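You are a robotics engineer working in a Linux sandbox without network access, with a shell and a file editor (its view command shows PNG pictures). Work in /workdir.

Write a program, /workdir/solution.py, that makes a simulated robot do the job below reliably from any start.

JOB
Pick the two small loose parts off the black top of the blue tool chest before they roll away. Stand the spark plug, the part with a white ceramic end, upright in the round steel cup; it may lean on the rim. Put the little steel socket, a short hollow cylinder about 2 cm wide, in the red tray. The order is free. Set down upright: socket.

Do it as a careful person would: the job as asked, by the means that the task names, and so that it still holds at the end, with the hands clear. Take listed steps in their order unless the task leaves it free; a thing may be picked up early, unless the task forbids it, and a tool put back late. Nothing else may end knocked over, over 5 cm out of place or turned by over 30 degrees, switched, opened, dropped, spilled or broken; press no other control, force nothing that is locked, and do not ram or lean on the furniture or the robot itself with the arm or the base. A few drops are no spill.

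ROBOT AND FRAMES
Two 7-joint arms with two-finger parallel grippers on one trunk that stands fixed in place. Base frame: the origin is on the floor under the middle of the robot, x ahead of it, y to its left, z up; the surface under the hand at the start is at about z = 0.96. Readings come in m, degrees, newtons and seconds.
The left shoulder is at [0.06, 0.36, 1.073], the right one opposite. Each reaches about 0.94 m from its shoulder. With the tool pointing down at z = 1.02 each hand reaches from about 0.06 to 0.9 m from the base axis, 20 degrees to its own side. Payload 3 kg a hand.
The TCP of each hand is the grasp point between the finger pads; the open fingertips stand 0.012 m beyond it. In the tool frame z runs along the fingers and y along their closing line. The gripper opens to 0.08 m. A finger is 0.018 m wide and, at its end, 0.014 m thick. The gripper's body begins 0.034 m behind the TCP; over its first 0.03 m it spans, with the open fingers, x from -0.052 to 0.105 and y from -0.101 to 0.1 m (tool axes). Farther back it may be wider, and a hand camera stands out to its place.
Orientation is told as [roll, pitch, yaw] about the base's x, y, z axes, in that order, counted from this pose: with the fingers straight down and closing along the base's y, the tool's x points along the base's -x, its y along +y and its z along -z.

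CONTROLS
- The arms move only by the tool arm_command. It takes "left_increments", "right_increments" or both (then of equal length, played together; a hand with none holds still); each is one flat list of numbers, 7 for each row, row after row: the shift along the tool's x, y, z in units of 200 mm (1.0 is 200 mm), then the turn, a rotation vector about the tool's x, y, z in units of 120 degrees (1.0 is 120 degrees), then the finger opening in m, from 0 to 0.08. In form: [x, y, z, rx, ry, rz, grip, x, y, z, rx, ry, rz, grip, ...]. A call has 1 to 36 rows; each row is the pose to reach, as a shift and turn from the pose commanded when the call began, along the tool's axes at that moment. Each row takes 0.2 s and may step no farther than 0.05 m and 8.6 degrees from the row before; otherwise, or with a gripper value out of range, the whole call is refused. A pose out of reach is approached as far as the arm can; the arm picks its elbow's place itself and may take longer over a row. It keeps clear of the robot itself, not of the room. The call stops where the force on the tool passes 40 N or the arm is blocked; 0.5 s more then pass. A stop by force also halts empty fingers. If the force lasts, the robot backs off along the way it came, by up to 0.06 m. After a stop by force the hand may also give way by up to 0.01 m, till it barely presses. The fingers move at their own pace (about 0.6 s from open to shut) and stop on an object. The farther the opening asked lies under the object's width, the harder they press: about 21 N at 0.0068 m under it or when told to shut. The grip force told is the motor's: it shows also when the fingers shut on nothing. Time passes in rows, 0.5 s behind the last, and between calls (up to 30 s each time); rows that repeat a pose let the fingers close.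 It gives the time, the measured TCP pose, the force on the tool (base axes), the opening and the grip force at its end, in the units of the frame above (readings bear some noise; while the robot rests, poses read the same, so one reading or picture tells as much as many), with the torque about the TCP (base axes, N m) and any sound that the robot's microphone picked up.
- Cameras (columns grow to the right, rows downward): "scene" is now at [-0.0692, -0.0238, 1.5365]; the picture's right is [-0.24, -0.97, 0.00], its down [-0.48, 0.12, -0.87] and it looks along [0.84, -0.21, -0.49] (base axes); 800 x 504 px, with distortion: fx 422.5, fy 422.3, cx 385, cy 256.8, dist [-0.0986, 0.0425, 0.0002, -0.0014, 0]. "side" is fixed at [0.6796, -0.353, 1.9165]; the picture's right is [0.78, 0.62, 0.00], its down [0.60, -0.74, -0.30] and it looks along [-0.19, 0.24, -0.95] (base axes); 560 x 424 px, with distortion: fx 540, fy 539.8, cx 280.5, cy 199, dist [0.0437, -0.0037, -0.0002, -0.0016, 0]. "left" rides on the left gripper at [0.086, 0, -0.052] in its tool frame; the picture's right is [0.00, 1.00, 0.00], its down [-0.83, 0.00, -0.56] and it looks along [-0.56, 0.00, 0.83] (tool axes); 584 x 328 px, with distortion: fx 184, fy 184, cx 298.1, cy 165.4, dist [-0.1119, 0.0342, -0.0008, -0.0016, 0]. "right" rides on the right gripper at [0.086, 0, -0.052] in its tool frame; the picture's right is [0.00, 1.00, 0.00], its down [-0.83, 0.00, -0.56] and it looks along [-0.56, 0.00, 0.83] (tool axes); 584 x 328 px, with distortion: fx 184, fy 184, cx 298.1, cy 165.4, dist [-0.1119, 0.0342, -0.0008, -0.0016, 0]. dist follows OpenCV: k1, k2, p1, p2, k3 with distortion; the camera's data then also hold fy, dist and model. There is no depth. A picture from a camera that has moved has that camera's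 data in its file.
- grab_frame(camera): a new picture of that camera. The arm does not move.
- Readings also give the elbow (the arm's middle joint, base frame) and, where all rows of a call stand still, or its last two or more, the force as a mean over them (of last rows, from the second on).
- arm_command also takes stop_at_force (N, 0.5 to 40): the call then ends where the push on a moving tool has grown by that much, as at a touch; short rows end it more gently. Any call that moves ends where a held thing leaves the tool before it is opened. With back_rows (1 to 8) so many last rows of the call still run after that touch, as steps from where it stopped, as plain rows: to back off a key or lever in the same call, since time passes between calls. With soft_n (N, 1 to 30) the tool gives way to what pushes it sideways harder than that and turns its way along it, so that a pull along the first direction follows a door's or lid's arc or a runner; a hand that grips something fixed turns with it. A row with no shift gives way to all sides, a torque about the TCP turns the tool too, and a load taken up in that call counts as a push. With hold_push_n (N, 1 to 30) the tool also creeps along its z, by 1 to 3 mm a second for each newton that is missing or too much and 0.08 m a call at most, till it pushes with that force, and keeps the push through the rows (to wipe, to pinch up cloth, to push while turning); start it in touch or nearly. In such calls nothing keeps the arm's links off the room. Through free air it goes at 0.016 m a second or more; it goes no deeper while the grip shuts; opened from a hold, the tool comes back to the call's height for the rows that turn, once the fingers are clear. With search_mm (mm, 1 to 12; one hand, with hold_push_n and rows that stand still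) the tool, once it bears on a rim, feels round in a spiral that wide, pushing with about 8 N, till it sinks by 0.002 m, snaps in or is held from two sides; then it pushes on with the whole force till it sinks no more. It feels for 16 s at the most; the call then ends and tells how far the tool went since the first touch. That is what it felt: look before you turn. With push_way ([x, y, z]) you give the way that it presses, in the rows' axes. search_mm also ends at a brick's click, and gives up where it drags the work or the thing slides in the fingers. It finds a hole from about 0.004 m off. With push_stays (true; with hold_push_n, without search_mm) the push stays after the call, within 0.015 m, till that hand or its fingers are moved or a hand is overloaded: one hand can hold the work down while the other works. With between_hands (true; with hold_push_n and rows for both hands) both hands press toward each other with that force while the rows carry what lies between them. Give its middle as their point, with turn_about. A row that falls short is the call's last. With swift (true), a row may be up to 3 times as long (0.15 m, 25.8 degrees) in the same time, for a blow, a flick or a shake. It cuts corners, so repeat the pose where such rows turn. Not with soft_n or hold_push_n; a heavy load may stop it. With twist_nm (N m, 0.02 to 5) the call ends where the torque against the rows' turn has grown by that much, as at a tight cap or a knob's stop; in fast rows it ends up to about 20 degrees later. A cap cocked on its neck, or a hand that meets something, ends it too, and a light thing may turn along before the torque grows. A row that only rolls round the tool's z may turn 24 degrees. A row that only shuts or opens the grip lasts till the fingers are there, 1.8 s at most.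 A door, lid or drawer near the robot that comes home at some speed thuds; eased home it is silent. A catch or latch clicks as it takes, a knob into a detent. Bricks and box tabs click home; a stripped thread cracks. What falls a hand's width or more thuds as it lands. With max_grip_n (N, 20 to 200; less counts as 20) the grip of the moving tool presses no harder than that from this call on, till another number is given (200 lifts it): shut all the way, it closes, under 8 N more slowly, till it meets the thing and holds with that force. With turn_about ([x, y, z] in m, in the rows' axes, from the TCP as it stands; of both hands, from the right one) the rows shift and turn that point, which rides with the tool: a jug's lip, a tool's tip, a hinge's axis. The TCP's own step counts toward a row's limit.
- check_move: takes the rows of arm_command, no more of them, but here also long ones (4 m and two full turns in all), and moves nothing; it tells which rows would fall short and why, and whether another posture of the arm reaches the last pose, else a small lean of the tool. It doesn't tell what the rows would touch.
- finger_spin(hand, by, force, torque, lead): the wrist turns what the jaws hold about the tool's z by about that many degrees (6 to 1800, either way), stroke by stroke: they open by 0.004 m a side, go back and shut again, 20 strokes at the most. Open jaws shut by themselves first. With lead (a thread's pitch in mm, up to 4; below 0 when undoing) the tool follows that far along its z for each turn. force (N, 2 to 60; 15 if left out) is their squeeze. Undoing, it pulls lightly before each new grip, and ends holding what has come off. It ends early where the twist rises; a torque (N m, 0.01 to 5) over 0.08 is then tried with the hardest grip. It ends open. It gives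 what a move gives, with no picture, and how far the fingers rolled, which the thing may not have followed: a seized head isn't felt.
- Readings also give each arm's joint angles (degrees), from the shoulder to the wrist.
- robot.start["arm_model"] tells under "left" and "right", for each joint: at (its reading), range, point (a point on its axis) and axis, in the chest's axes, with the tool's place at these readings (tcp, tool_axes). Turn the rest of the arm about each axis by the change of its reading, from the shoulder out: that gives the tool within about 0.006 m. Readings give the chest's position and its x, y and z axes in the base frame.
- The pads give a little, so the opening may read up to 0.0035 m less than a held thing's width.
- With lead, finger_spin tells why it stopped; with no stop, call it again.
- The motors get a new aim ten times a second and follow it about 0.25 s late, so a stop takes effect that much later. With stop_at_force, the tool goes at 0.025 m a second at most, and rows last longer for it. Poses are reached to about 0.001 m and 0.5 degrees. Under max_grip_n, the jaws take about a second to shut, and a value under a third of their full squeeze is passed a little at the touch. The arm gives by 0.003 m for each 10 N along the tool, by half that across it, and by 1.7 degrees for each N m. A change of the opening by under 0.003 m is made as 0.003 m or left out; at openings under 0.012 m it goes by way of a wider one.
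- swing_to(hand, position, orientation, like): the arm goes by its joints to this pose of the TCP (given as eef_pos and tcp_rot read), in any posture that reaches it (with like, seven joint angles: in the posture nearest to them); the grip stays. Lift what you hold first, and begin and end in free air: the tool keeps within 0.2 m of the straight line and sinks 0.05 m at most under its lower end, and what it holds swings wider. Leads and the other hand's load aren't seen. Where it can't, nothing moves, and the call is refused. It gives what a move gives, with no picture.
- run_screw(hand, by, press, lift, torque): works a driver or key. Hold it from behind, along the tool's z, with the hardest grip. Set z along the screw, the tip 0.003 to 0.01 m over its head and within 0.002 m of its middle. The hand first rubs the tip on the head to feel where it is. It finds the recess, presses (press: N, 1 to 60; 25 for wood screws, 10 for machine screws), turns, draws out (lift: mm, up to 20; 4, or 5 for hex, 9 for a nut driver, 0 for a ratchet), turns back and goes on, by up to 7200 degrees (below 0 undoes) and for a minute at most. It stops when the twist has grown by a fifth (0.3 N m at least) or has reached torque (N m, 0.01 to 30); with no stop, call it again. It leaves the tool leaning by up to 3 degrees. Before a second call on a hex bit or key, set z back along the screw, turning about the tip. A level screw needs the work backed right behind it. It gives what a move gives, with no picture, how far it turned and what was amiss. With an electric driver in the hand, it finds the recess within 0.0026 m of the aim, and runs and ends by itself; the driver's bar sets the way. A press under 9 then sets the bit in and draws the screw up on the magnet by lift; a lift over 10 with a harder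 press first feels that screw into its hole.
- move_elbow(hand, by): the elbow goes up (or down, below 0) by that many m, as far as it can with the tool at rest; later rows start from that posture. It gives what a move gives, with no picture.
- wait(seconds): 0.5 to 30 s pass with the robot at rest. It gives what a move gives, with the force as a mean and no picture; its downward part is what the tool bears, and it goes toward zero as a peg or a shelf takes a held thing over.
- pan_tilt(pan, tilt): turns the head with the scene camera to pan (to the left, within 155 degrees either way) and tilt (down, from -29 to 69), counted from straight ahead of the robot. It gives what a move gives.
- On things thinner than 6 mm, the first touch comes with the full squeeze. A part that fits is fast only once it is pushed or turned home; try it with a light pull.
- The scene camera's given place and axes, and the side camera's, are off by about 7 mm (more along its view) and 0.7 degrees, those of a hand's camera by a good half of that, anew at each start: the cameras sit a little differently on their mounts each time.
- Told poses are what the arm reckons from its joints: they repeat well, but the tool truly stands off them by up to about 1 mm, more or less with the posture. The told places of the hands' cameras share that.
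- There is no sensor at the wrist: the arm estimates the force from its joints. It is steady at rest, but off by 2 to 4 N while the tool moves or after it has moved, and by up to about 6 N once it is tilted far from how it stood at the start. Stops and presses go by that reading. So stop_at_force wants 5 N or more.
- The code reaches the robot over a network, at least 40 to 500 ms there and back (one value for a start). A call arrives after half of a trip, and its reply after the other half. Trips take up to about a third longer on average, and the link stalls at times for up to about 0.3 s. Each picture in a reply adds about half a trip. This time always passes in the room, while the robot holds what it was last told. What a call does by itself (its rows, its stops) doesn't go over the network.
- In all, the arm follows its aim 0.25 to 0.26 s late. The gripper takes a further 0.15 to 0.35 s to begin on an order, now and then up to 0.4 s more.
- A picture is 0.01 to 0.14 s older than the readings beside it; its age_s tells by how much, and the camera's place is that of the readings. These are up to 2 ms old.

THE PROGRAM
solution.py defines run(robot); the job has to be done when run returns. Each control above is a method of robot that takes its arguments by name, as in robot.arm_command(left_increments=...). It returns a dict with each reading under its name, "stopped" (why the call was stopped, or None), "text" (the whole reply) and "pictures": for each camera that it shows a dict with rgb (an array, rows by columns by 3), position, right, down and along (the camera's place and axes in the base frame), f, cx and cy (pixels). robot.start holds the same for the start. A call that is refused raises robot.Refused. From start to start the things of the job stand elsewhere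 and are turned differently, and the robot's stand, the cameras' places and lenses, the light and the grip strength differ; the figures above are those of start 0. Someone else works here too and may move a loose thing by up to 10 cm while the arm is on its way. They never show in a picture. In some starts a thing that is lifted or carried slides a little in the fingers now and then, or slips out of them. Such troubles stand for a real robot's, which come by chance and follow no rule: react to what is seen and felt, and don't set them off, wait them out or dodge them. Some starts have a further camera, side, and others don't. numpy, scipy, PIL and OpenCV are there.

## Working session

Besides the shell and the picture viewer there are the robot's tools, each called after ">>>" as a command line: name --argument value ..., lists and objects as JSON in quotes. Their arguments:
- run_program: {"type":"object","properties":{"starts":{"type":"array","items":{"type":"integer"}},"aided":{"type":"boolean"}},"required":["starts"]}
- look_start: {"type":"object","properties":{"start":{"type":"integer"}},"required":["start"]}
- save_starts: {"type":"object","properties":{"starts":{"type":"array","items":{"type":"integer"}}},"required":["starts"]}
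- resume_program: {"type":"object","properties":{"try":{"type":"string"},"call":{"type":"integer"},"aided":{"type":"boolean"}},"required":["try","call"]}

Start 0 reads:
t: 0.0
left_eef_pos: [0.4827, 0.0444, 1.3321]
left_tcp_rot: [0.0, 0.0, 0.0]
left_wrist_force: [0.0, 0.0, 0.0]
left_wrist_torque: [0.0, 0.0, 0.0]
left_finger_gap: 0.0801
left_grip_force: 0.0
left_joint angles: [29.8, -1.1, 6.8, 81.0, 0.2, 100.2, 36.6]
left_elbow: [0.1208, 0.3141, 1.391]
right_eef_pos: [0.5046, -0.4168, 1.3014]
right_tcp_rot: [-0.1, 0.1, 0.0]
right_wrist_force: [0.0, 0.0, 0.0]
right_wrist_torque: [0.0, 0.0, 0.0]
right_finger_gap: 0.0801
right_grip_force: 0.0
right_joint angles: [-3.6, -17.6, -3.0, 103.6, -1.0, 94.1, -6.5]
right_elbow: [0.0429, -0.3631, 1.399]
chest position: [-0.0001, 0.0, 1.0731]
chest axes: [[1.0, 0.0004, 0.0], [-0.0004, 1.0, 0.0], [0.0, 0.0, 1.0]]
head pan, tilt: [-14.1, 29.5]
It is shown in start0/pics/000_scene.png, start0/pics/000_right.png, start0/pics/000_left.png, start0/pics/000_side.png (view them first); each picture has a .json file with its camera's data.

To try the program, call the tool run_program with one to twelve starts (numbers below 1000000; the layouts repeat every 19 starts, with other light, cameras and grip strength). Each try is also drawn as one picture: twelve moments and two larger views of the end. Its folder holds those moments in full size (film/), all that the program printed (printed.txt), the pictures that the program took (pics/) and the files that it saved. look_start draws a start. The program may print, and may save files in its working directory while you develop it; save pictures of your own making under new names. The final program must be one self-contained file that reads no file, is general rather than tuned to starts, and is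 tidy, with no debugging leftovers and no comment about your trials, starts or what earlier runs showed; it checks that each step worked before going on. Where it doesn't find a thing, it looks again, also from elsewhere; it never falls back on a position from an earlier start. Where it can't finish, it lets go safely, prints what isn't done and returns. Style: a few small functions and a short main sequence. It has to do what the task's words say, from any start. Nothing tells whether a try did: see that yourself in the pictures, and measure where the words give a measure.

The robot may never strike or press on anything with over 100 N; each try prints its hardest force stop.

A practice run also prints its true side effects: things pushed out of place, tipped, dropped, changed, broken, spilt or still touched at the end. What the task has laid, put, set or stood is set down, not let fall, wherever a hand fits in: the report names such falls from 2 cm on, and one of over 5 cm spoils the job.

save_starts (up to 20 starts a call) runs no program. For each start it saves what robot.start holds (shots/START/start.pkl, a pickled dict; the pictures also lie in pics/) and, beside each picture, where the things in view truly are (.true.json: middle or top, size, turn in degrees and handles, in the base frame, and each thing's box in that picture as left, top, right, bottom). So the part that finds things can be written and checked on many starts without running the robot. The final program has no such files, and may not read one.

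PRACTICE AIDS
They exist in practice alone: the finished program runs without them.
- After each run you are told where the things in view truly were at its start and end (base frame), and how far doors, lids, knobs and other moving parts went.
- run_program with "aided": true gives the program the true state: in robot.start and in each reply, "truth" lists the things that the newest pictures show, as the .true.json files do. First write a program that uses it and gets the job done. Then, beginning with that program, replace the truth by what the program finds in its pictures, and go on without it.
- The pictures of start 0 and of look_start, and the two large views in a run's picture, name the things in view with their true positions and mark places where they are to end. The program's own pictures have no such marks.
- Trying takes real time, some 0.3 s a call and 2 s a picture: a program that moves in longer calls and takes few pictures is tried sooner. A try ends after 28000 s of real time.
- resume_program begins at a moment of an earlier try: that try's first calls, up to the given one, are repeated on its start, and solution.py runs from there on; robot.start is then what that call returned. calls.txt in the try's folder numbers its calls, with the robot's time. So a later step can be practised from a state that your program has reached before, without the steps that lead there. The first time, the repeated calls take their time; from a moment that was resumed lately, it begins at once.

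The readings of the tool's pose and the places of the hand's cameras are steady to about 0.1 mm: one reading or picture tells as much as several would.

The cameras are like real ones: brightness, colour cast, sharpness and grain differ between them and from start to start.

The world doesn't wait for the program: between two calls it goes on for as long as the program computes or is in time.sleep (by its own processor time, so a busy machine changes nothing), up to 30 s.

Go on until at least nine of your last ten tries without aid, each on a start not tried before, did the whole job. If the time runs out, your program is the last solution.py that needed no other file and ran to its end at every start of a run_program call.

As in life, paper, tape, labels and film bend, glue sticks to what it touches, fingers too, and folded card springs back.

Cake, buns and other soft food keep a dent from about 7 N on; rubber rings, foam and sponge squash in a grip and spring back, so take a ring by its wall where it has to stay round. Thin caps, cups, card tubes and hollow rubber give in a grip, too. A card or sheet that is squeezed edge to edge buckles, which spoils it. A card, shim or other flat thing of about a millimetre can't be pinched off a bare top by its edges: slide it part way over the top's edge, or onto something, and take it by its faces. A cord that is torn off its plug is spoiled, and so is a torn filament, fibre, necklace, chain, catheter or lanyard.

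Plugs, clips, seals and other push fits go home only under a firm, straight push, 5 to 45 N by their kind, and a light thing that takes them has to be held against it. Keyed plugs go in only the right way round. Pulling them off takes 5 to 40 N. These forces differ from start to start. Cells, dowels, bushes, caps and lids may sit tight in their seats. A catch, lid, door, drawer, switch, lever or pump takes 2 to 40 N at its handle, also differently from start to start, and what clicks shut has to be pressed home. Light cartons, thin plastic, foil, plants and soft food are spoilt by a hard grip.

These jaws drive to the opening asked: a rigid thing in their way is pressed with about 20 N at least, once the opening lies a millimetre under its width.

```bash
cd /workdir; ls -laR . | head -50; cat start0/pics/*.json; nproc; free -g; python3 -c "import numpy, scipy, cv2; print(numpy.__version__, scipy.__version__, cv2.__version__)"
```

```text
.:
total 16
drwxr-xr-x  4 agent agent 4096 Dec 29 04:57 .
drwxr-xr-x 22 root  root  4096 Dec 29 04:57 ..
drwxr-xr-x  2 agent agent 4096 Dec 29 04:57 pics
drwxr-xr-x  3 agent agent 4096 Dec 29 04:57 start0

./pics:
total 8
drwxr-xr-x 2 agent agent 4096 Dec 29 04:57 .
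drwxr-xr-x 4 agent agent 4096 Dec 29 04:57 ..

./start0:
total 12
drwxr-xr-x 3 agent agent 4096 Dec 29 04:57 .
drwxr-xr-x 4 agent agent 4096 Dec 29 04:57 ..
drwxr-xr-x 2 agent agent 4096 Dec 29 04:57 pics

./start0/pics:
total 1460
drwxr-xr-x 2 agent agent   4096 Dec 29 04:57 .
drwxr-xr-x 3 agent agent   4096 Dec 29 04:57 ..
-rw-r--r-- 1 agent agent    277 Jan  1  1970 000_left.json
-rw-r--r-- 1 agent agent 243378 Jan  1  1970 000_left.png
-rw-r--r-- 1 agent agent    276 Jan  1  1970 000_right.json
-rw-r--r-- 1 agent agent 264374 Jan  1  1970 000_right.png
-rw-r--r-- 1 agent agent    278 Jan  1  1970 000_scene.json
-rw-r--r-- 1 agent agent 586066 Jan  1  1970 000_scene.png
-rw-r--r-- 1 agent agent    277 Jan  1  1970 000_side.json
-rw-r--r-- 1 agent agent 367096 Jan  1  1970 000_side.png
{"position": [0.3972, 0.0453, 1.3849], "right": [0.0009, 1.0, -0.0001], "down": [0.8278, -0.0006, 0.5612], "along": [0.5612, -0.0006, -0.8278], "f": 184.0, "cx": 298.1, "cy": 165.4, "fy": 184.0, "dist": [-0.1119, 0.0342, -0.0008, -0.0016, 0], "model": "radial", "age_s": 0.033}{"position": [0.4187, -0.4178, 1.3529], "right": [0.0005, 1.0, -0.0015], "down": [0.8281, 0.0004, 0.5607], "along": [0.5607, -0.0015, -0.8281], "f": 184.0, "cx": 298.1, "cy": 165.4, "fy": 184.0, "dist": [-0.1119, 0.0342, -0.0008, -0.0016, 0], "model": "radial", "age_s": 0.05}{"position": [-0.0692, -0.0238, 1.5365], "right": [-0.2432, -0.97, 0.0], "down": [-0.4771, 0.1196, -0.8706], "along": [0.8445, -0.2117, -0.4919], "f": 422.5, "cx": 385.0, "cy": 256.8, "fy": 422.3, "dist": [-0.0986, 0.0425, 0.0002, -0.0014, 0], "model": "radial", "age_s": 0.047}{"position": [0.6796, -0.353, 1.9165], "right": [0.7811, 0.6244, 0.0], "down": [0.5951, -0.7445, -0.3026], "along": [-0.1889, 0.2364, -0.9531], "f": 540.0, "cx": 280.5, "cy":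 199.0, "fy": 539.8, "dist": [0.0437, -0.0037, -0.0002, -0.0016, 0], "model": "radial", "age_s": 0.036}2
               total        used        free      shared  buff/cache   available
Mem:               3           0           3           0           0           3
Swap:              0           0           0
2.3.5 1.16.1 4.12.0
```

View /workdir/start0/pics/000_scene.png

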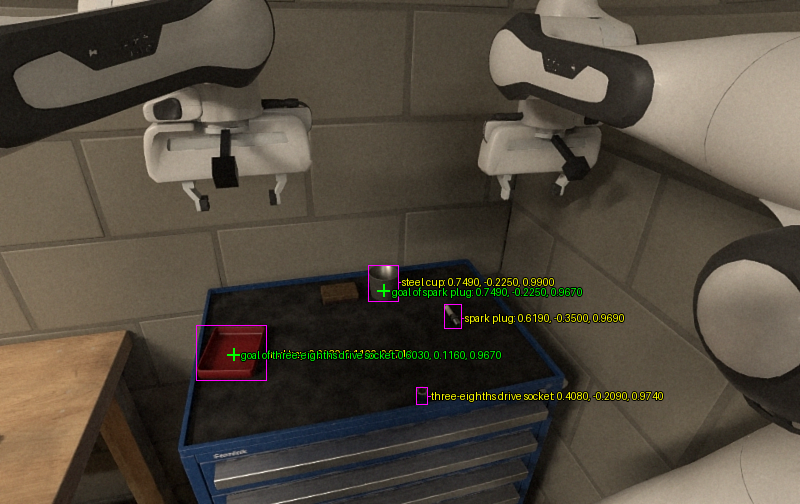

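View /workdir/start0/pics/000_right.png

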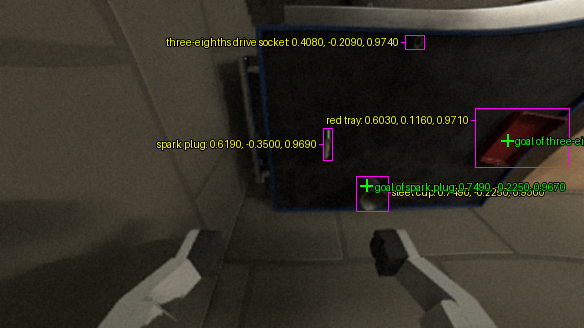

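View /workdir/start0/pics/000_left.png

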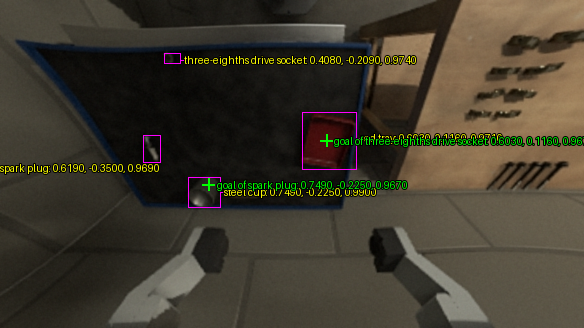

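View /workdir/start0/pics/000_side.png

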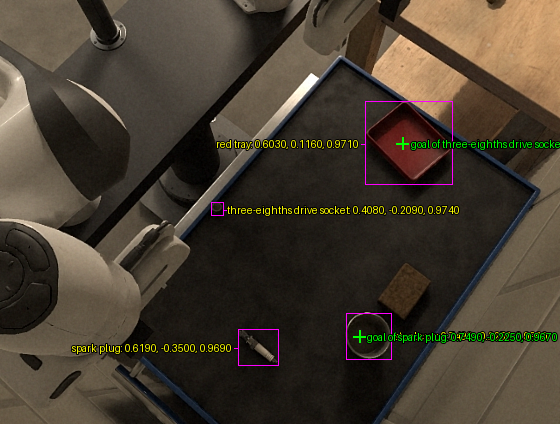

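>>> save_starts --starts '[0,1,2,3,4,5,6,7,8,9,10,11,12,13,14,15,16,17,18]'

```text
shots/0: start.pkl, pics/000_scene.true.json, pics/000_right.true.json, pics/000_left.true.json, pics/000_side.true.json
shots/1: start.pkl, pics/000_scene.true.json, pics/000_right.true.json, pics/000_left.true.json, pics/000_side.true.json
shots/2: start.pkl, pics/000_scene.true.json, pics/000_right.true.json, pics/000_left.true.json, pics/000_side.true.json
shots/3: start.pkl, pics/000_scene.true.json, pics/000_right.true.json, pics/000_left.true.json, pics/000_side.true.json
shots/4: start.pkl, pics/000_scene.true.json, pics/000_right.true.json, pics/000_left.true.json, pics/000_side.true.json
shots/5: start.pkl, pics/000_scene.true.json, pics/000_right.true.json, pics/000_left.true.json, pics/000_side.true.json
shots/6: start.pkl, pics/000_scene.true.json, pics/000_right.true.json, pics/000_left.true.json, pics/000_side.true.json
shots/7: start.pkl, pics/000_scene.true.json, pics/000_right.true.json, pics/000_left.true.json, pics/000_side.true.json
shots/8: start.pkl, pics/000_scene.true.json, pics/000_right.true.json, pics/000_left.true.json, pics/000_side.true.json
shots/9: start.pkl, pics/000_scene.true.json, pics/000_right.true.json, pics/000_left.true.json, pics/000_side.true.json
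shots/10: start.pkl, pics/000_scene.true.json, pics/000_right.true.json, pics/000_left.true.json, pics/000_side.true.json
shots/11: start.pkl, pics/000_scene.true.json, pics/000_right.true.json, pics/000_left.true.json, pics/000_side.true.json
shots/12: start.pkl, pics/000_scene.true.json, pics/000_right.true.json, pics/000_left.true.json, pics/000_side.true.json
shots/13: start.pkl, pics/000_scene.true.json, pics/000_right.true.json, pics/000_left.true.json, pics/000_side.true.json
shots/14: start.pkl, pics/000_scene.true.json, pics/000_right.true.json, pics/000_left.true.json, pics/000_side.true.json
shots/15: start.pkl, pics/000_scene.true.json, pics/000_right.true.json, pics/000_left.true.json, pics/000_side.true.json
shots/16: start.pkl, pics/000_scene.true.json, pics/000_right.true.json, pics/000_left.true.json, pics/000_side.true.json
shots/17: start.pkl, pics/000_scene.true.json, pics/000_right.true.json, pics/000_left.true.json, pics/000_side.true.json
shots/18: start.pkl, pics/000_scene.true.json, pics/000_right.true.json, pics/000_left.true.json, pics/000_side.true.json
```

```bash
cd /workdir; ls shots/0 shots/0/pics; cat shots/0/pics/000_scene.true.json; echo; python3 -c "
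import pickle, numpy as np
s=pickle.load(open('shots/0/start.pkl','rb'))
for k,v in s.items():
    if k=='pictures':
        for c,p in v.items(): print(c,{a:(b.shape if a=='rgb' else b) for a,b in p.items()})
    else: print(k,repr(v))
"
```

```text
shots/0:
pics
start.pkl

shots/0/pics:
000_left.json
000_left.png
000_left.true.json
000_right.json
000_right.png
000_right.true.json
000_scene.json
000_scene.png
000_scene.true.json
000_side.json
000_side.png
000_side.true.json
{"time_s": 0.0, "things": [{"name": "spark plug", "centre": [0.619, -0.35, 0.969], "size": [0.019, 0.019, 0.082], "yaw": 90.0, "tilt": 90, "foot_top_z": [0.957, 0.981], "box": [444, 304, 461, 328]}, {"name": "steel cup", "centre": [0.749, -0.225, 0.99], "size": [0.072, 0.07, 0.06], "yaw": 73.0, "tilt": 0, "foot_top_z": [0.96, 1.02], "box": [368, 265, 398, 301]}, {"name": "three-eighths drive socket", "centre": [0.408, -0.209, 0.974], "size": [0.019, 0.018, 0.028], "yaw": -17.0, "tilt": 0, "foot_top_z": [0.96, 0.988], "box": [416, 387, 427, 404]}, {"name": "red tray", "centre": [0.603, 0.116, 0.971], "size": [0.13, 0.105, 0.022], "yaw": 169.0, "tilt": 0, "foot_top_z": [0.96, 0.982], "box": [196, 325, 266, 380]}]}
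stopped None
text 't: 0.0\nleft_eef_pos: [0.4827, 0.0444, 1.3321]\nleft_tcp_rot: [0.0, 0.0, 0.0]\nleft_wrist_force: [0.0, 0.0, 0.0]\nleft_wrist_torque: [0.0, 0.0, 0.0]\nleft_finger_gap: 0.0801\nleft_grip_force: 0.0\nleft_joint angles: [29.8, -1.1, 6.8, 81.0, 0.2, 100.2, 36.6]\nleft_elbow: [0.1208, 0.3141, 1.391]\nright_eef_pos: [0.5046, -0.4168, 1.3014]\nright_tcp_rot: [-0.1, 0.1, 0.0]\nright_wrist_force: [0.0, 0.0, 0.0]\nright_wrist_torque: [0.0, 0.0, 0.0]\nright_finger_gap: 0.0801\nright_grip_force: 0.0\nright_joint angles: [-3.6, -17.6, -3.0, 103.6, -1.0, 94.1, -6.5]\nright_elbow: [0.0429, -0.3631, 1.399]\nchest position: [-0.0001, 0.0, 1.0731]\nchest axes: [[1.0, 0.0004, 0.0], [-0.0004, 1.0, 0.0], [0.0, 0.0, 1.0]]\nhead pan, tilt: [-14.1, 29.5]'
t 0.0
left_eef_pos [0.4827, 0.0444, 1.3321]
left_tcp_rot [0.0, 0.0, 0.0]
left_wrist_force [0.0, 0.0, 0.0]
left_wrist_torque [0.0, 0.0, 0.0]
left_finger_gap 0.0801
left_grip_force 0.0
left_joint angles [29.8, -1.1, 6.8, 81.0, 0.2, 100.2, 36.6]
left_elbow [0.1208, 0.3141, 1.391]
right_eef_pos [0.5046, -0.4168, 1.3014]
right_tcp_rot [-0.1, 0.1, 0.0]
right_wrist_force [0.0, 0.0, 0.0]
right_wrist_torque [0.0, 0.0, 0.0]
right_finger_gap 0.0801
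right_grip_force 0.0
right_joint angles [-3.6, -17.6, -3.0, 103.6, -1.0, 94.1, -6.5]
right_elbow [0.0429, -0.3631, 1.399]
chest position [-0.0001, 0.0, 1.0731]
chest axes [[1.0, 0.0004, 0.0], [-0.0004, 1.0, 0.0], [0.0, 0.0, 1.0]]
head pan, tilt [-14.1, 29.5]
scene {'position': array([-0.0692, -0.0238,  1.5365]), 'right': array([-0.2432, -0.97  ,  0.    ]), 'down': array([-0.4771,  0.1196, -0.8706]), 'along': array([ 0.8445, -0.2117, -0.4919]), 'f': 422.5, 'cx': 385.0, 'cy': 256.8, 'fy': 422.3, 'dist': array([-0.0986,  0.0425,  0.0002, -0.0014,  0.    ]), 'model': 'radial', 'age_s': 0.047, 'rgb': (504, 800, 3)}
right {'position': array([ 0.4187, -0.4178,  1.3529]), 'right': array([ 5.0e-04,  1.0e+00, -1.5e-03]), 'down': array([8.281e-01, 4.000e-04, 5.607e-01]), 'along': array([ 0.5607, -0.0015, -0.8281]), 'f': 184.0, 'cx': 298.1, 'cy': 165.4, 'fy': 184.0, 'dist': array([-0.1119,  0.0342, -0.0008, -0.0016,  0.    ]), 'model': 'radial', 'age_s': 0.05, 'rgb': (328, 584, 3)}
left {'position': array([0.3972, 0.0453, 1.3849]), 'right': array([ 9.e-04,  1.e+00, -1.e-04]), 'down': array([ 8.278e-01, -6.000e-04,  5.612e-01]), 'along': array([ 5.612e-01, -6.000e-04, -8.278e-01]), 'f': 184.0, 'cx': 298.1, 'cy': 165.4, 'fy': 184.0, 'dist': array([-0.1119,  0.0342, -0.0008, -0.0016,  0.    ]), 'model': 'radial', 'age_s': 0.033, 'rgb': (328, 584, 3)}
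side {'position': array([ 0.6796, -0.353 ,  1.9165]), 'right': array([0.7811, 0.6244, 0.    ]), 'down': array([ 0.5951, -0.7445, -0.3026]), 'along': array([-0.1889,  0.2364, -0.9531]), 'f': 540.0, 'cx': 280.5, 'cy': 199.0, 'fy': 539.8, 'dist': array([ 0.0437, -0.0037, -0.0002, -0.0016,  0.    ]), 'model': 'radial', 'age_s': 0.036, 'rgb': (424, 560, 3)}
arm_model {'left': {'at': [29.79, -1.12, 6.83, 80.99, 0.15, 100.16, 36.65], 'range': [[-164.0, 164.0], [-99.0, 99.0], [-164.0, 164.0], [6.0, 174.0], [-164.0, 164.0], [-33.0, 179.0], [-209.0, 119.0]], 'point': [[0.06, 0.36, 0.0], [0.06, 0.36, 0.0], [0.0547, 0.3631, 0.3159], [0.1209, 0.3139, 0.3175], [0.4124, 0.0967, 0.4662], [0.4124, 0.0967, 0.4662], [0.4829, 0.0442, 0.3591]], 'axis': [[0.0, 0.0, -1.0], [0.4969, 0.8678, 0.0], [0.0169, -0.0097, -0.9998], [0.5966, 0.8026, 0.0023], [-0.7899, 0.5876, -0.1756], [0.5969, 0.8023, -0.0003], [0.0008, -0.0002, 1.0]], 'slides': [False, False, False, False, False, False, False], 'tcp': [0.4829, 0.0442, 0.2591], 'tool_axes': [[-1.0, 0.0001, 0.0008], [0.0001, 1.0, 0.0002], [-0.0008, 0.0002, -1.0]]}, 'right': {'at': [-3.56, -17.62, -2.98, 103.56, -0.96, 94.08, -6.48], 'range': [[-164.0, 164.0], [-99.0, 99.0], [-164.0, 164.0], [6.0, 174.0], [-164.0, 164.0], [-33.0, 179.0], [-209.0, 119.0]], 'point': [[0.06, -0.36, 0.0], [0.06, -0.36, 0.0], [-0.0355, -0.3541, 0.3012], [0.0426, -0.3632, 0.3261], [0.4173, -0.407, 0.4354], [0.4173, -0.407, 0.4354], [0.5047, -0.417, 0.3283]], 'axis': [[0.0, 0.0, 1.0], [0.0621, 0.9981, 0.0], [-0.3021, 0.0188, 0.9531], [0.1115, 0.9936, 0.0157], [0.9912, -0.1124, 0.0703], [0.1127, 0.9936, -0.001], [-0.0009, -0.0009, -1.0]], 'slides': [False, False, False, False, False, False, False], 'tcp': [0.5046, -0.4171, 0.2283], 'tool_axes': [[-1.0, -0.0001, 0.0009], [-0.0001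, 1.0, -0.0009], [-0.0009, -0.0009, -1.0]]}}
```

```bash
cd /workdir; python3 -c "
import pickle, json, numpy as np, glob
for i in range(19):
    s=pickle.load(open(f'shots/{i}/start.pkl','rb'))
    print('==',i,s['left_eef_pos'],s['left_tcp_rot'],s['right_eef_pos'],s['right_tcp_rot'],s['head pan, tilt'],s['chest position'],{c:(p['rgb'].shape[:2],p['f']) for c,p in s['pictures'].items()})
    th={}
    for f in glob.glob(f'shots/{i}/pics/*.true.json'):
        for t in json.load(open(f))['things']: th[t['name']]=t
    for n in sorted(th):
        t=th[n]; print('   ',n,t['centre'],t['size'],t['yaw'],t['tilt'],t['foot_top_z'])
"
```

```text
== 0 [0.4827, 0.0444, 1.3321] [0.0, 0.0, 0.0] [0.5046, -0.4168, 1.3014] [-0.1, 0.1, 0.0] [-14.1, 29.5] [-0.0001, 0.0, 1.0731] {'scene': ((504, 800), 422.5), 'right': ((328, 584), 184.0), 'left': ((328, 584), 184.0), 'side': ((424, 560), 540.0)}
    red tray [0.603, 0.116, 0.971] [0.13, 0.105, 0.022] 169.0 0 [0.96, 0.982]
    spark plug [0.619, -0.35, 0.969] [0.019, 0.019, 0.082] 90.0 90 [0.957, 0.981]
    steel cup [0.749, -0.225, 0.99] [0.072, 0.07, 0.06] 73.0 0 [0.96, 1.02]
    three-eighths drive socket [0.408, -0.209, 0.974] [0.019, 0.018, 0.028] -17.0 0 [0.96, 0.988]
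== 1 [0.4834, 0.0384, 1.272] [0.0, 0.0, 0.0] [0.5442, -0.4225, 1.3144] [0.0, 0.0, 0.0] [4.9, 41.5] [-0.0001, 0.0, 1.0732] {'scene': ((504, 800), 363.0), 'right': ((328, 584), 184.0), 'left': ((328, 584), 184.0), 'side': ((424, 560), 500.4)}
    red tray [0.512, -0.008, 0.971] [0.13, 0.105, 0.022] 87.0 0 [0.96, 0.982]
    spark plug [0.669, -0.35, 0.969] [0.019, 0.019, 0.082] 90.0 90 [0.957, 0.981]
    steel cup [0.711, -0.237, 0.99] [0.072, 0.07, 0.06] 98.0 0 [0.96, 1.02]
    three-eighths drive socket [0.639, 0.03, 0.974] [0.019, 0.018, 0.028] 60.0 0 [0.96, 0.988]
== 2 [0.4769, 0.0909, 1.2471] [0.0, 0.0, 0.0] [0.5526, -0.2998, 1.2671] [0.0, 0.0, 0.0] [-16.6, 34.5] [-0.0001, 0.0, 1.0731] {'scene': ((504, 800), 375.9), 'right': ((328, 584), 184.0), 'left': ((328, 584), 184.0), 'side': ((424, 560), 595.7)}
    red tray [0.566, 0.127, 0.971] [0.13, 0.105, 0.022] -5.0 0 [0.96, 0.982]
    spark plug [0.669, -0.3, 0.969] [0.019, 0.019, 0.082] 90.0 90 [0.957, 0.981]
    steel cup [0.696, -0.161, 0.99] [0.072, 0.07, 0.06] 164.0 0 [0.96, 1.02]
    three-eighths drive socket [0.815, -0.164, 0.974] [0.019, 0.018, 0.028] 168.0 0 [0.96, 0.988]Traceback (most recent call last):
  File "<string>", line 10, in <module>
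    t=th[n]; print('   ',n,t['centre'],t['size'],t['yaw'],t['tilt'],t['foot_top_z'])
                                       ~^^^^^^^^
KeyError: 'size'
```

```bash
cd /workdir; mkdir -p dev; python3 -c "
from PIL import Image, ImageDraw
import numpy as np
for part,ids in enumerate([range(0,6),range(6,12),range(12,19)]):
    ids=list(ids)
    W=Image.new('RGB',(1600,504*((len(ids)+1)//2)))
    for k,i in enumerate(ids):
        im=Image.open(f'shots/{i}/pics/000_scene.png').convert('RGB'); ImageDraw.Draw(im).text((5,5),str(i),fill=(255,255,0))
        W.paste(im,((k%2)*800,(k//2)*504))
    W.save(f'dev/scene{part}.png')
"
```

```text
(no output)
```

```bash
cd /workdir; python3 -c "
import pickle, json, numpy as np, glob
for i in range(19):
    s=pickle.load(open(f'shots/{i}/start.pkl','rb'))
    print('==',i,s['left_eef_pos'],s['right_eef_pos'],s['head pan, tilt'],{c:(p['rgb'].shape[:2],p['f']) for c,p in s['pictures'].items() if c in('scene','side')})
    th={}
    for f in glob.glob(f'shots/{i}/pics/*.true.json'):
        for t in json.load(open(f))['things']: th[t['name']]=t
    for n in sorted(th):
        t=th[n]; print('   ',*[t[k] for k in t if k!='box'])
"
```

```text
== 0 [0.4827, 0.0444, 1.3321] [0.5046, -0.4168, 1.3014] [-14.1, 29.5] {'scene': ((504, 800), 422.5), 'side': ((424, 560), 540.0)}
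    red tray [0.603, 0.116, 0.971] [0.13, 0.105, 0.022] 169.0 0 [0.96, 0.982]
    spark plug [0.619, -0.35, 0.969] [0.019, 0.019, 0.082] 90.0 90 [0.957, 0.981]
    steel cup [0.749, -0.225, 0.99] [0.072, 0.07, 0.06] 73.0 0 [0.96, 1.02]
    three-eighths drive socket [0.408, -0.209, 0.974] [0.019, 0.018, 0.028] -17.0 0 [0.96, 0.988]
== 1 [0.4834, 0.0384, 1.272] [0.5442, -0.4225, 1.3144] [4.9, 41.5] {'scene': ((504, 800), 363.0), 'side': ((424, 560), 500.4)}
    red tray [0.512, -0.008, 0.971] [0.13, 0.105, 0.022] 87.0 0 [0.96, 0.982]
    spark plug [0.669, -0.35, 0.969] [0.019, 0.019, 0.082] 90.0 90 [0.957, 0.981]
    steel cup [0.711, -0.237, 0.99] [0.072, 0.07, 0.06] 98.0 0 [0.96, 1.02]
    three-eighths drive socket [0.639, 0.03, 0.974] [0.019, 0.018, 0.028] 60.0 0 [0.96, 0.988]
== 2 [0.4769, 0.0909, 1.2471] [0.5526, -0.2998, 1.2671] [-16.6, 34.5] {'scene': ((504, 800), 375.9), 'side': ((424, 560), 595.7)}
    red tray [0.566, 0.127, 0.971] [0.13, 0.105, 0.022] -5.0 0 [0.96, 0.982]
    spark plug [0.669, -0.3, 0.969] [0.019, 0.019, 0.082] 90.0 90 [0.957, 0.981]
    steel cup [0.696, -0.161, 0.99] [0.072, 0.07, 0.06] 164.0 0 [0.96, 1.02]
    three-eighths drive socket [0.815, -0.164, 0.974] [0.019, 0.018, 0.028] 168.0 0 [0.96, 0.988]
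    top tool chest drawer [0.569, -0.1, 0.872] [[0.406, -0.1, 0.912]] slides [-1.0, 0.0, 0.0] 0.0 [0.0, 0.375]
== 3 [0.4617, 0.1492, 1.3335] [0.5285, -0.354, 1.2848] [2.5, 35.0] {'scene': ((504, 800), 374.6), 'side': ((424, 560), 448.4)}
    red tray [0.615, -0.087, 0.971] [0.13, 0.105, 0.022] 81.0 0 [0.96, 0.982]
    spark plug [0.669, -0.3, 0.969] [0.019, 0.019, 0.082] 90.0 90 [0.957, 0.981]
    steel cup [0.499, -0.151, 0.99] [0.072, 0.07, 0.06] 174.0 0 [0.96, 1.02]
    three-eighths drive socket [0.738, 0.101, 0.974] [0.019, 0.018, 0.028] -33.0 0 [0.96, 0.988]
== 4 [0.5569, 0.0507, 1.2446] [0.4192, -0.3029, 1.261] [2.6, 48.2] {'scene': ((504, 800), 368.1), 'side': ((424, 560), 595.7)}
    red tray [0.646, 0.145, 0.971] [0.13, 0.105, 0.022] -144.0 0 [0.96, 0.982]
    sanding block [0.808, -0.07, 0.971] [0.085, 0.055, 0.022] 90.0 0 [0.96, 0.982]
    spark plug [0.669, -0.3, 0.969] [0.019, 0.019, 0.082] 90.0 90 [0.957, 0.981]
    steel cup [0.619, -0.182, 0.99] [0.072, 0.07, 0.06] 55.0 0 [0.96, 1.02]
    three-eighths drive socket [0.509, -0.241, 0.974] [0.019, 0.018, 0.028] 39.0 0 [0.96, 0.988]
    top tool chest drawer [0.569, -0.1, 0.872] [[0.406, -0.1, 0.912]] slides [-1.0, 0.0, 0.0] 0.0 [0.0, 0.375]
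== 5 [0.5492, 0.1529, 1.2721] [0.502, -0.2994, 1.304] [-18.7, 34.5] {'scene': ((504, 800), 417.9), 'side': ((424, 560), 548.6)}
    red tray [0.7, 0.06, 0.971] [0.13, 0.105, 0.022] 86.0 0 [0.96, 0.982]
    spark plug [0.719, -0.3, 0.969] [0.019, 0.019, 0.082] 90.0 90 [0.957, 0.981]
    steel cup [0.882, -0.178, 0.99] [0.072, 0.07, 0.06] 65.0 0 [0.96, 1.02]
    three-eighths drive socket [0.763, -0.204, 0.974] [0.019, 0.018, 0.028] -9.0 0 [0.96, 0.988]
== 6 [0.481, 0.0678, 1.3285] [0.4757, -0.369, 1.2715] [-5.9, 41.2] {'scene': ((504, 800), 396.4), 'side': ((424, 560), 444.0)}
    red tray [0.515, -0.067, 0.971] [0.13, 0.105, 0.022] -75.0 0 [0.96, 0.982]
    spark plug [0.669, -0.35, 0.969] [0.019, 0.019, 0.082] 90.0 90 [0.957, 0.981]
    steel cup [0.733, -0.228, 0.99] [0.072, 0.07, 0.06] 97.0 0 [0.96, 1.02]
    three-eighths drive socket [0.678, -0.159, 0.974] [0.019, 0.018, 0.028] 5.0 0 [0.96, 0.988]
== 7 [0.5583, 0.0442, 1.2464] [0.4823, -0.4703, 1.2671] [-11.4, 39.6] {'scene': ((504, 800), 453.4), 'side': ((424, 560), 595.7)}
    red tray [0.589, -0.042, 0.971] [0.13, 0.105, 0.022] -86.0 0 [0.96, 0.982]
    sanding block [0.808, -0.12, 0.971] [0.085, 0.055, 0.022] 90.0 0 [0.96, 0.982]
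    spark plug [0.669, -0.35, 0.969] [0.019, 0.019, 0.082] 90.0 90 [0.957, 0.981]
    steel cup [0.648, -0.22, 0.99] [0.072, 0.07, 0.06] 90.0 0 [0.96, 1.02]
    three-eighths drive socket [0.64, -0.288, 0.974] [0.019, 0.018, 0.028] 5.0 0 [0.96, 0.988]
    top tool chest drawer [0.569, -0.15, 0.872] [[0.406, -0.15, 0.912]] slides [-1.0, 0.0, 0.0] 0.0 [0.0, 0.375]
== 8 [0.5437, 0.0899, 1.2588] [0.4375, -0.3302, 1.3204] [-18.7, 41.3] {'scene': ((504, 800), 433.5), 'side': ((424, 560), 464.7)}
    red tray [0.694, 0.05, 0.971] [0.13, 0.105, 0.022] -172.0 0 [0.96, 0.982]
    sanding block [0.758, -0.07, 0.971] [0.085, 0.055, 0.022] 90.0 0 [0.96, 0.982]
    spark plug [0.619, -0.3, 0.969] [0.019, 0.019, 0.082] 90.0 90 [0.957, 0.981]
    steel cup [0.434, -0.15, 0.99] [0.072, 0.07, 0.06] 51.0 0 [0.96, 1.02]
    three-eighths drive socket [0.519, -0.117, 0.974] [0.019, 0.018, 0.028] -108.0 0 [0.96, 0.988]
    top tool chest drawer [0.519, -0.1, 0.872] [[0.356, -0.1, 0.912]] slides [-1.0, 0.0, 0.0] 0.0 [0.0, 0.375]
== 9 [0.4589, 0.1562, 1.3187] [0.5327, -0.2702, 1.2718] [9.7, 43.7] {'scene': ((504, 800), 463.0), 'side': ((424, 560), 458.0)}
    red tray [0.538, 0.145, 0.971] [0.13, 0.105, 0.022] 111.0 0 [0.96, 0.982]
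    spark plug [0.669, -0.3, 0.969] [0.019, 0.019, 0.082] 90.0 90 [0.957, 0.981]
    steel cup [0.546, -0.16, 0.99] [0.072, 0.07, 0.06] 33.0 0 [0.96, 1.02]
    three-eighths drive socket [0.747, -0.019, 0.974] [0.019, 0.018, 0.028] 57.0 0 [0.96, 0.988]
    top tool chest drawer [0.569, -0.1, 0.872] [[0.406, -0.1, 0.912]] slides [-1.0, 0.0, 0.0] 0.0 [0.0, 0.375]
== 10 [0.646, 0.2337, 1.2551] [0.5066, -0.2947, 1.2823] [1.2, 22.5] {'scene': ((504, 800), 326.3), 'side': ((424, 560), 529.7)}
    red tray [0.645, 0.148, 0.971] [0.13, 0.105, 0.022] 109.0 0 [0.96, 0.982]
    sanding block [0.808, -0.07, 0.971] [0.085, 0.055, 0.022] 90.0 0 [0.96, 0.982]
    spark plug [0.669, -0.3, 0.969] [0.019, 0.019, 0.082] 90.0 90 [0.957, 0.981]
    steel cup [0.809, -0.188, 0.99] [0.072, 0.07, 0.06] 107.0 0 [0.96, 1.02]
    three-eighths drive socket [0.709, -0.002, 0.974] [0.019, 0.018, 0.028] -27.0 0 [0.96, 0.988]
== 11 [0.498, 0.144, 1.2895] [0.4505, -0.3167, 1.2513] [10.0, 36.8] {'scene': ((504, 800), 374.6), 'side': ((424, 560), 547.4)}
    red tray [0.544, 0.133, 0.971] [0.13, 0.105, 0.022] -83.0 0 [0.96, 0.982]
    spark plug [0.669, -0.3, 0.969] [0.019, 0.019, 0.082] 90.0 90 [0.957, 0.981]
    steel cup [0.603, -0.165, 0.99] [0.072, 0.07, 0.06] 30.0 0 [0.96, 1.02]
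    three-eighths drive socket [0.803, -0.192, 0.974] [0.019, 0.018, 0.028] 87.0 0 [0.96, 0.988]
== 12 [0.4807, 0.069, 1.2966] [0.5295, -0.3808, 1.268] [-13.5, 32.6] {'scene': ((504, 800), 419.5), 'side': ((424, 560), 581.3)}
    red tray [0.599, 0.085, 0.971] [0.13, 0.105, 0.022] -60.0 0 [0.96, 0.982]
    spark plug [0.719, -0.3, 0.969] [0.019, 0.019, 0.082] 90.0 90 [0.957, 0.981]
    steel cup [0.638, -0.153, 0.99] [0.072, 0.07, 0.06] 166.0 0 [0.96, 1.02]
    three-eighths drive socket [0.524, -0.048, 0.974] [0.019, 0.018, 0.028] -118.0 0 [0.96, 0.988]
== 13 [0.5388, 0.0735, 1.2921] [0.476, -0.3136, 1.2487] [4.0, 47.0] {'scene': ((504, 800), 436.9), 'side': ((424, 560), 464.0)}
    red tray [0.542, -0.094, 0.971] [0.13, 0.105, 0.022] 178.0 0 [0.96, 0.982]
    sanding block [0.758, -0.12, 0.971] [0.085, 0.055, 0.022] 90.0 0 [0.96, 0.982]
    spark plug [0.619, -0.35, 0.969] [0.019, 0.019, 0.082] 90.0 90 [0.957, 0.981]
    steel cup [0.633, -0.221, 0.99] [0.072, 0.07, 0.06] -92.0 0 [0.96, 1.02]
    three-eighths drive socket [0.486, 0.086, 0.974] [0.019, 0.018, 0.028] 104.0 0 [0.96, 0.988]
    top tool chest drawer [0.519, -0.15, 0.872] [[0.356, -0.15, 0.912]] slides [-1.0, 0.0, 0.0] 0.0 [0.0, 0.375]
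== 14 [0.5113, 0.1268, 1.3373] [0.4014, -0.3254, 1.2541] [7.7, 42.8] {'scene': ((504, 800), 378.3), 'side': ((424, 560), 595.7)}
    red tray [0.528, 0.114, 0.971] [0.13, 0.105, 0.022] 3.0 0 [0.96, 0.982]
    spark plug [0.669, -0.35, 0.969] [0.019, 0.019, 0.082] 90.0 90 [0.957, 0.981]
    steel cup [0.815, -0.23, 0.99] [0.072, 0.07, 0.06] -43.0 0 [0.96, 1.02]
    three-eighths drive socket [0.525, -0.066, 0.974] [0.019, 0.018, 0.028] 134.0 0 [0.96, 0.988]
== 15 [0.5198, 0.1517, 1.2447] [0.5879, -0.2302, 1.3234] [-1.9, 47.1] {'scene': ((504, 800), 451.7), 'side': ((424, 560), 595.7)}
    red tray [0.698, 0.107, 0.971] [0.13, 0.105, 0.022] 65.0 0 [0.96, 0.982]
    sanding block [0.808, -0.07, 0.971] [0.085, 0.055, 0.022] 90.0 0 [0.96, 0.982]
    spark plug [0.669, -0.3, 0.969] [0.019, 0.019, 0.082] 90.0 90 [0.957, 0.981]
    steel cup [0.627, -0.169, 0.99] [0.072, 0.07, 0.06] 133.0 0 [0.96, 1.02]
    three-eighths drive socket [0.518, 0.19, 0.974] [0.019, 0.018, 0.028] -57.0 0 [0.96, 0.988]
== 16 [0.4779, 0.0849, 1.2978] [0.4511, -0.367, 1.2365] [11.6, 29.3] {'scene': ((504, 800), 343.8), 'side': ((424, 560), 546.0)}
    red tray [0.681, 0.071, 0.971] [0.13, 0.105, 0.022] 140.0 0 [0.96, 0.982]
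    spark plug [0.719, -0.3, 0.969] [0.019, 0.019, 0.082] 90.0 90 [0.957, 0.981]
    steel cup [0.888, -0.195, 0.99] [0.072, 0.07, 0.06] 48.0 0 [0.96, 1.02]
    three-eighths drive socket [0.556, -0.141, 0.974] [0.019, 0.018, 0.028] 50.0 0 [0.96, 0.988]
== 17 [0.4993, 0.1678, 1.2979] [0.5555, -0.3077, 1.2335] [-2.1, 39.3] {'scene': ((504, 800), 343.3), 'side': ((424, 560), 593.2)}
    red tray [0.698, 0.116, 0.971] [0.13, 0.105, 0.022] 140.0 0 [0.96, 0.982]
    sanding block [0.808, -0.07, 0.971] [0.085, 0.055, 0.022] 90.0 0 [0.96, 0.982]
    spark plug [0.669, -0.3, 0.969] [0.019, 0.019, 0.082] 90.0 90 [0.957, 0.981]
    steel cup [0.748, -0.193, 0.99] [0.072, 0.07, 0.06] -136.0 0 [0.96, 1.02]
    three-eighths drive socket [0.513, -0.064, 0.974] [0.019, 0.018, 0.028] -152.0 0 [0.96, 0.988]
    top tool chest drawer [0.569, -0.1, 0.872] [[0.406, -0.1, 0.912]] slides [-1.0, 0.0, 0.0] 0.0 [0.0, 0.375]
== 18 [0.4964, 0.198, 1.2503] [0.4822, -0.1985, 1.2638] [-13.8, 32.2] {'scene': ((504, 800), 363.8), 'side': ((424, 560), 567.0)}
    red tray [0.718, 0.145, 0.971] [0.13, 0.105, 0.022] 110.0 0 [0.96, 0.982]
    spark plug [0.669, -0.3, 0.969] [0.019, 0.019, 0.082] 90.0 90 [0.957, 0.981]
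    steel cup [0.739, -0.191, 0.99] [0.072, 0.07, 0.06] -122.0 0 [0.96, 1.02]
    three-eighths drive socket [0.56, 0.178, 0.974] [0.019, 0.018, 0.028] -45.0 0 [0.96, 0.988]
    top tool chest drawer [0.569, -0.1, 0.872] [[0.406, -0.1, 0.912]] slides [-1.0, 0.0, 0.0] 0.0 [0.0, 0.375]
```

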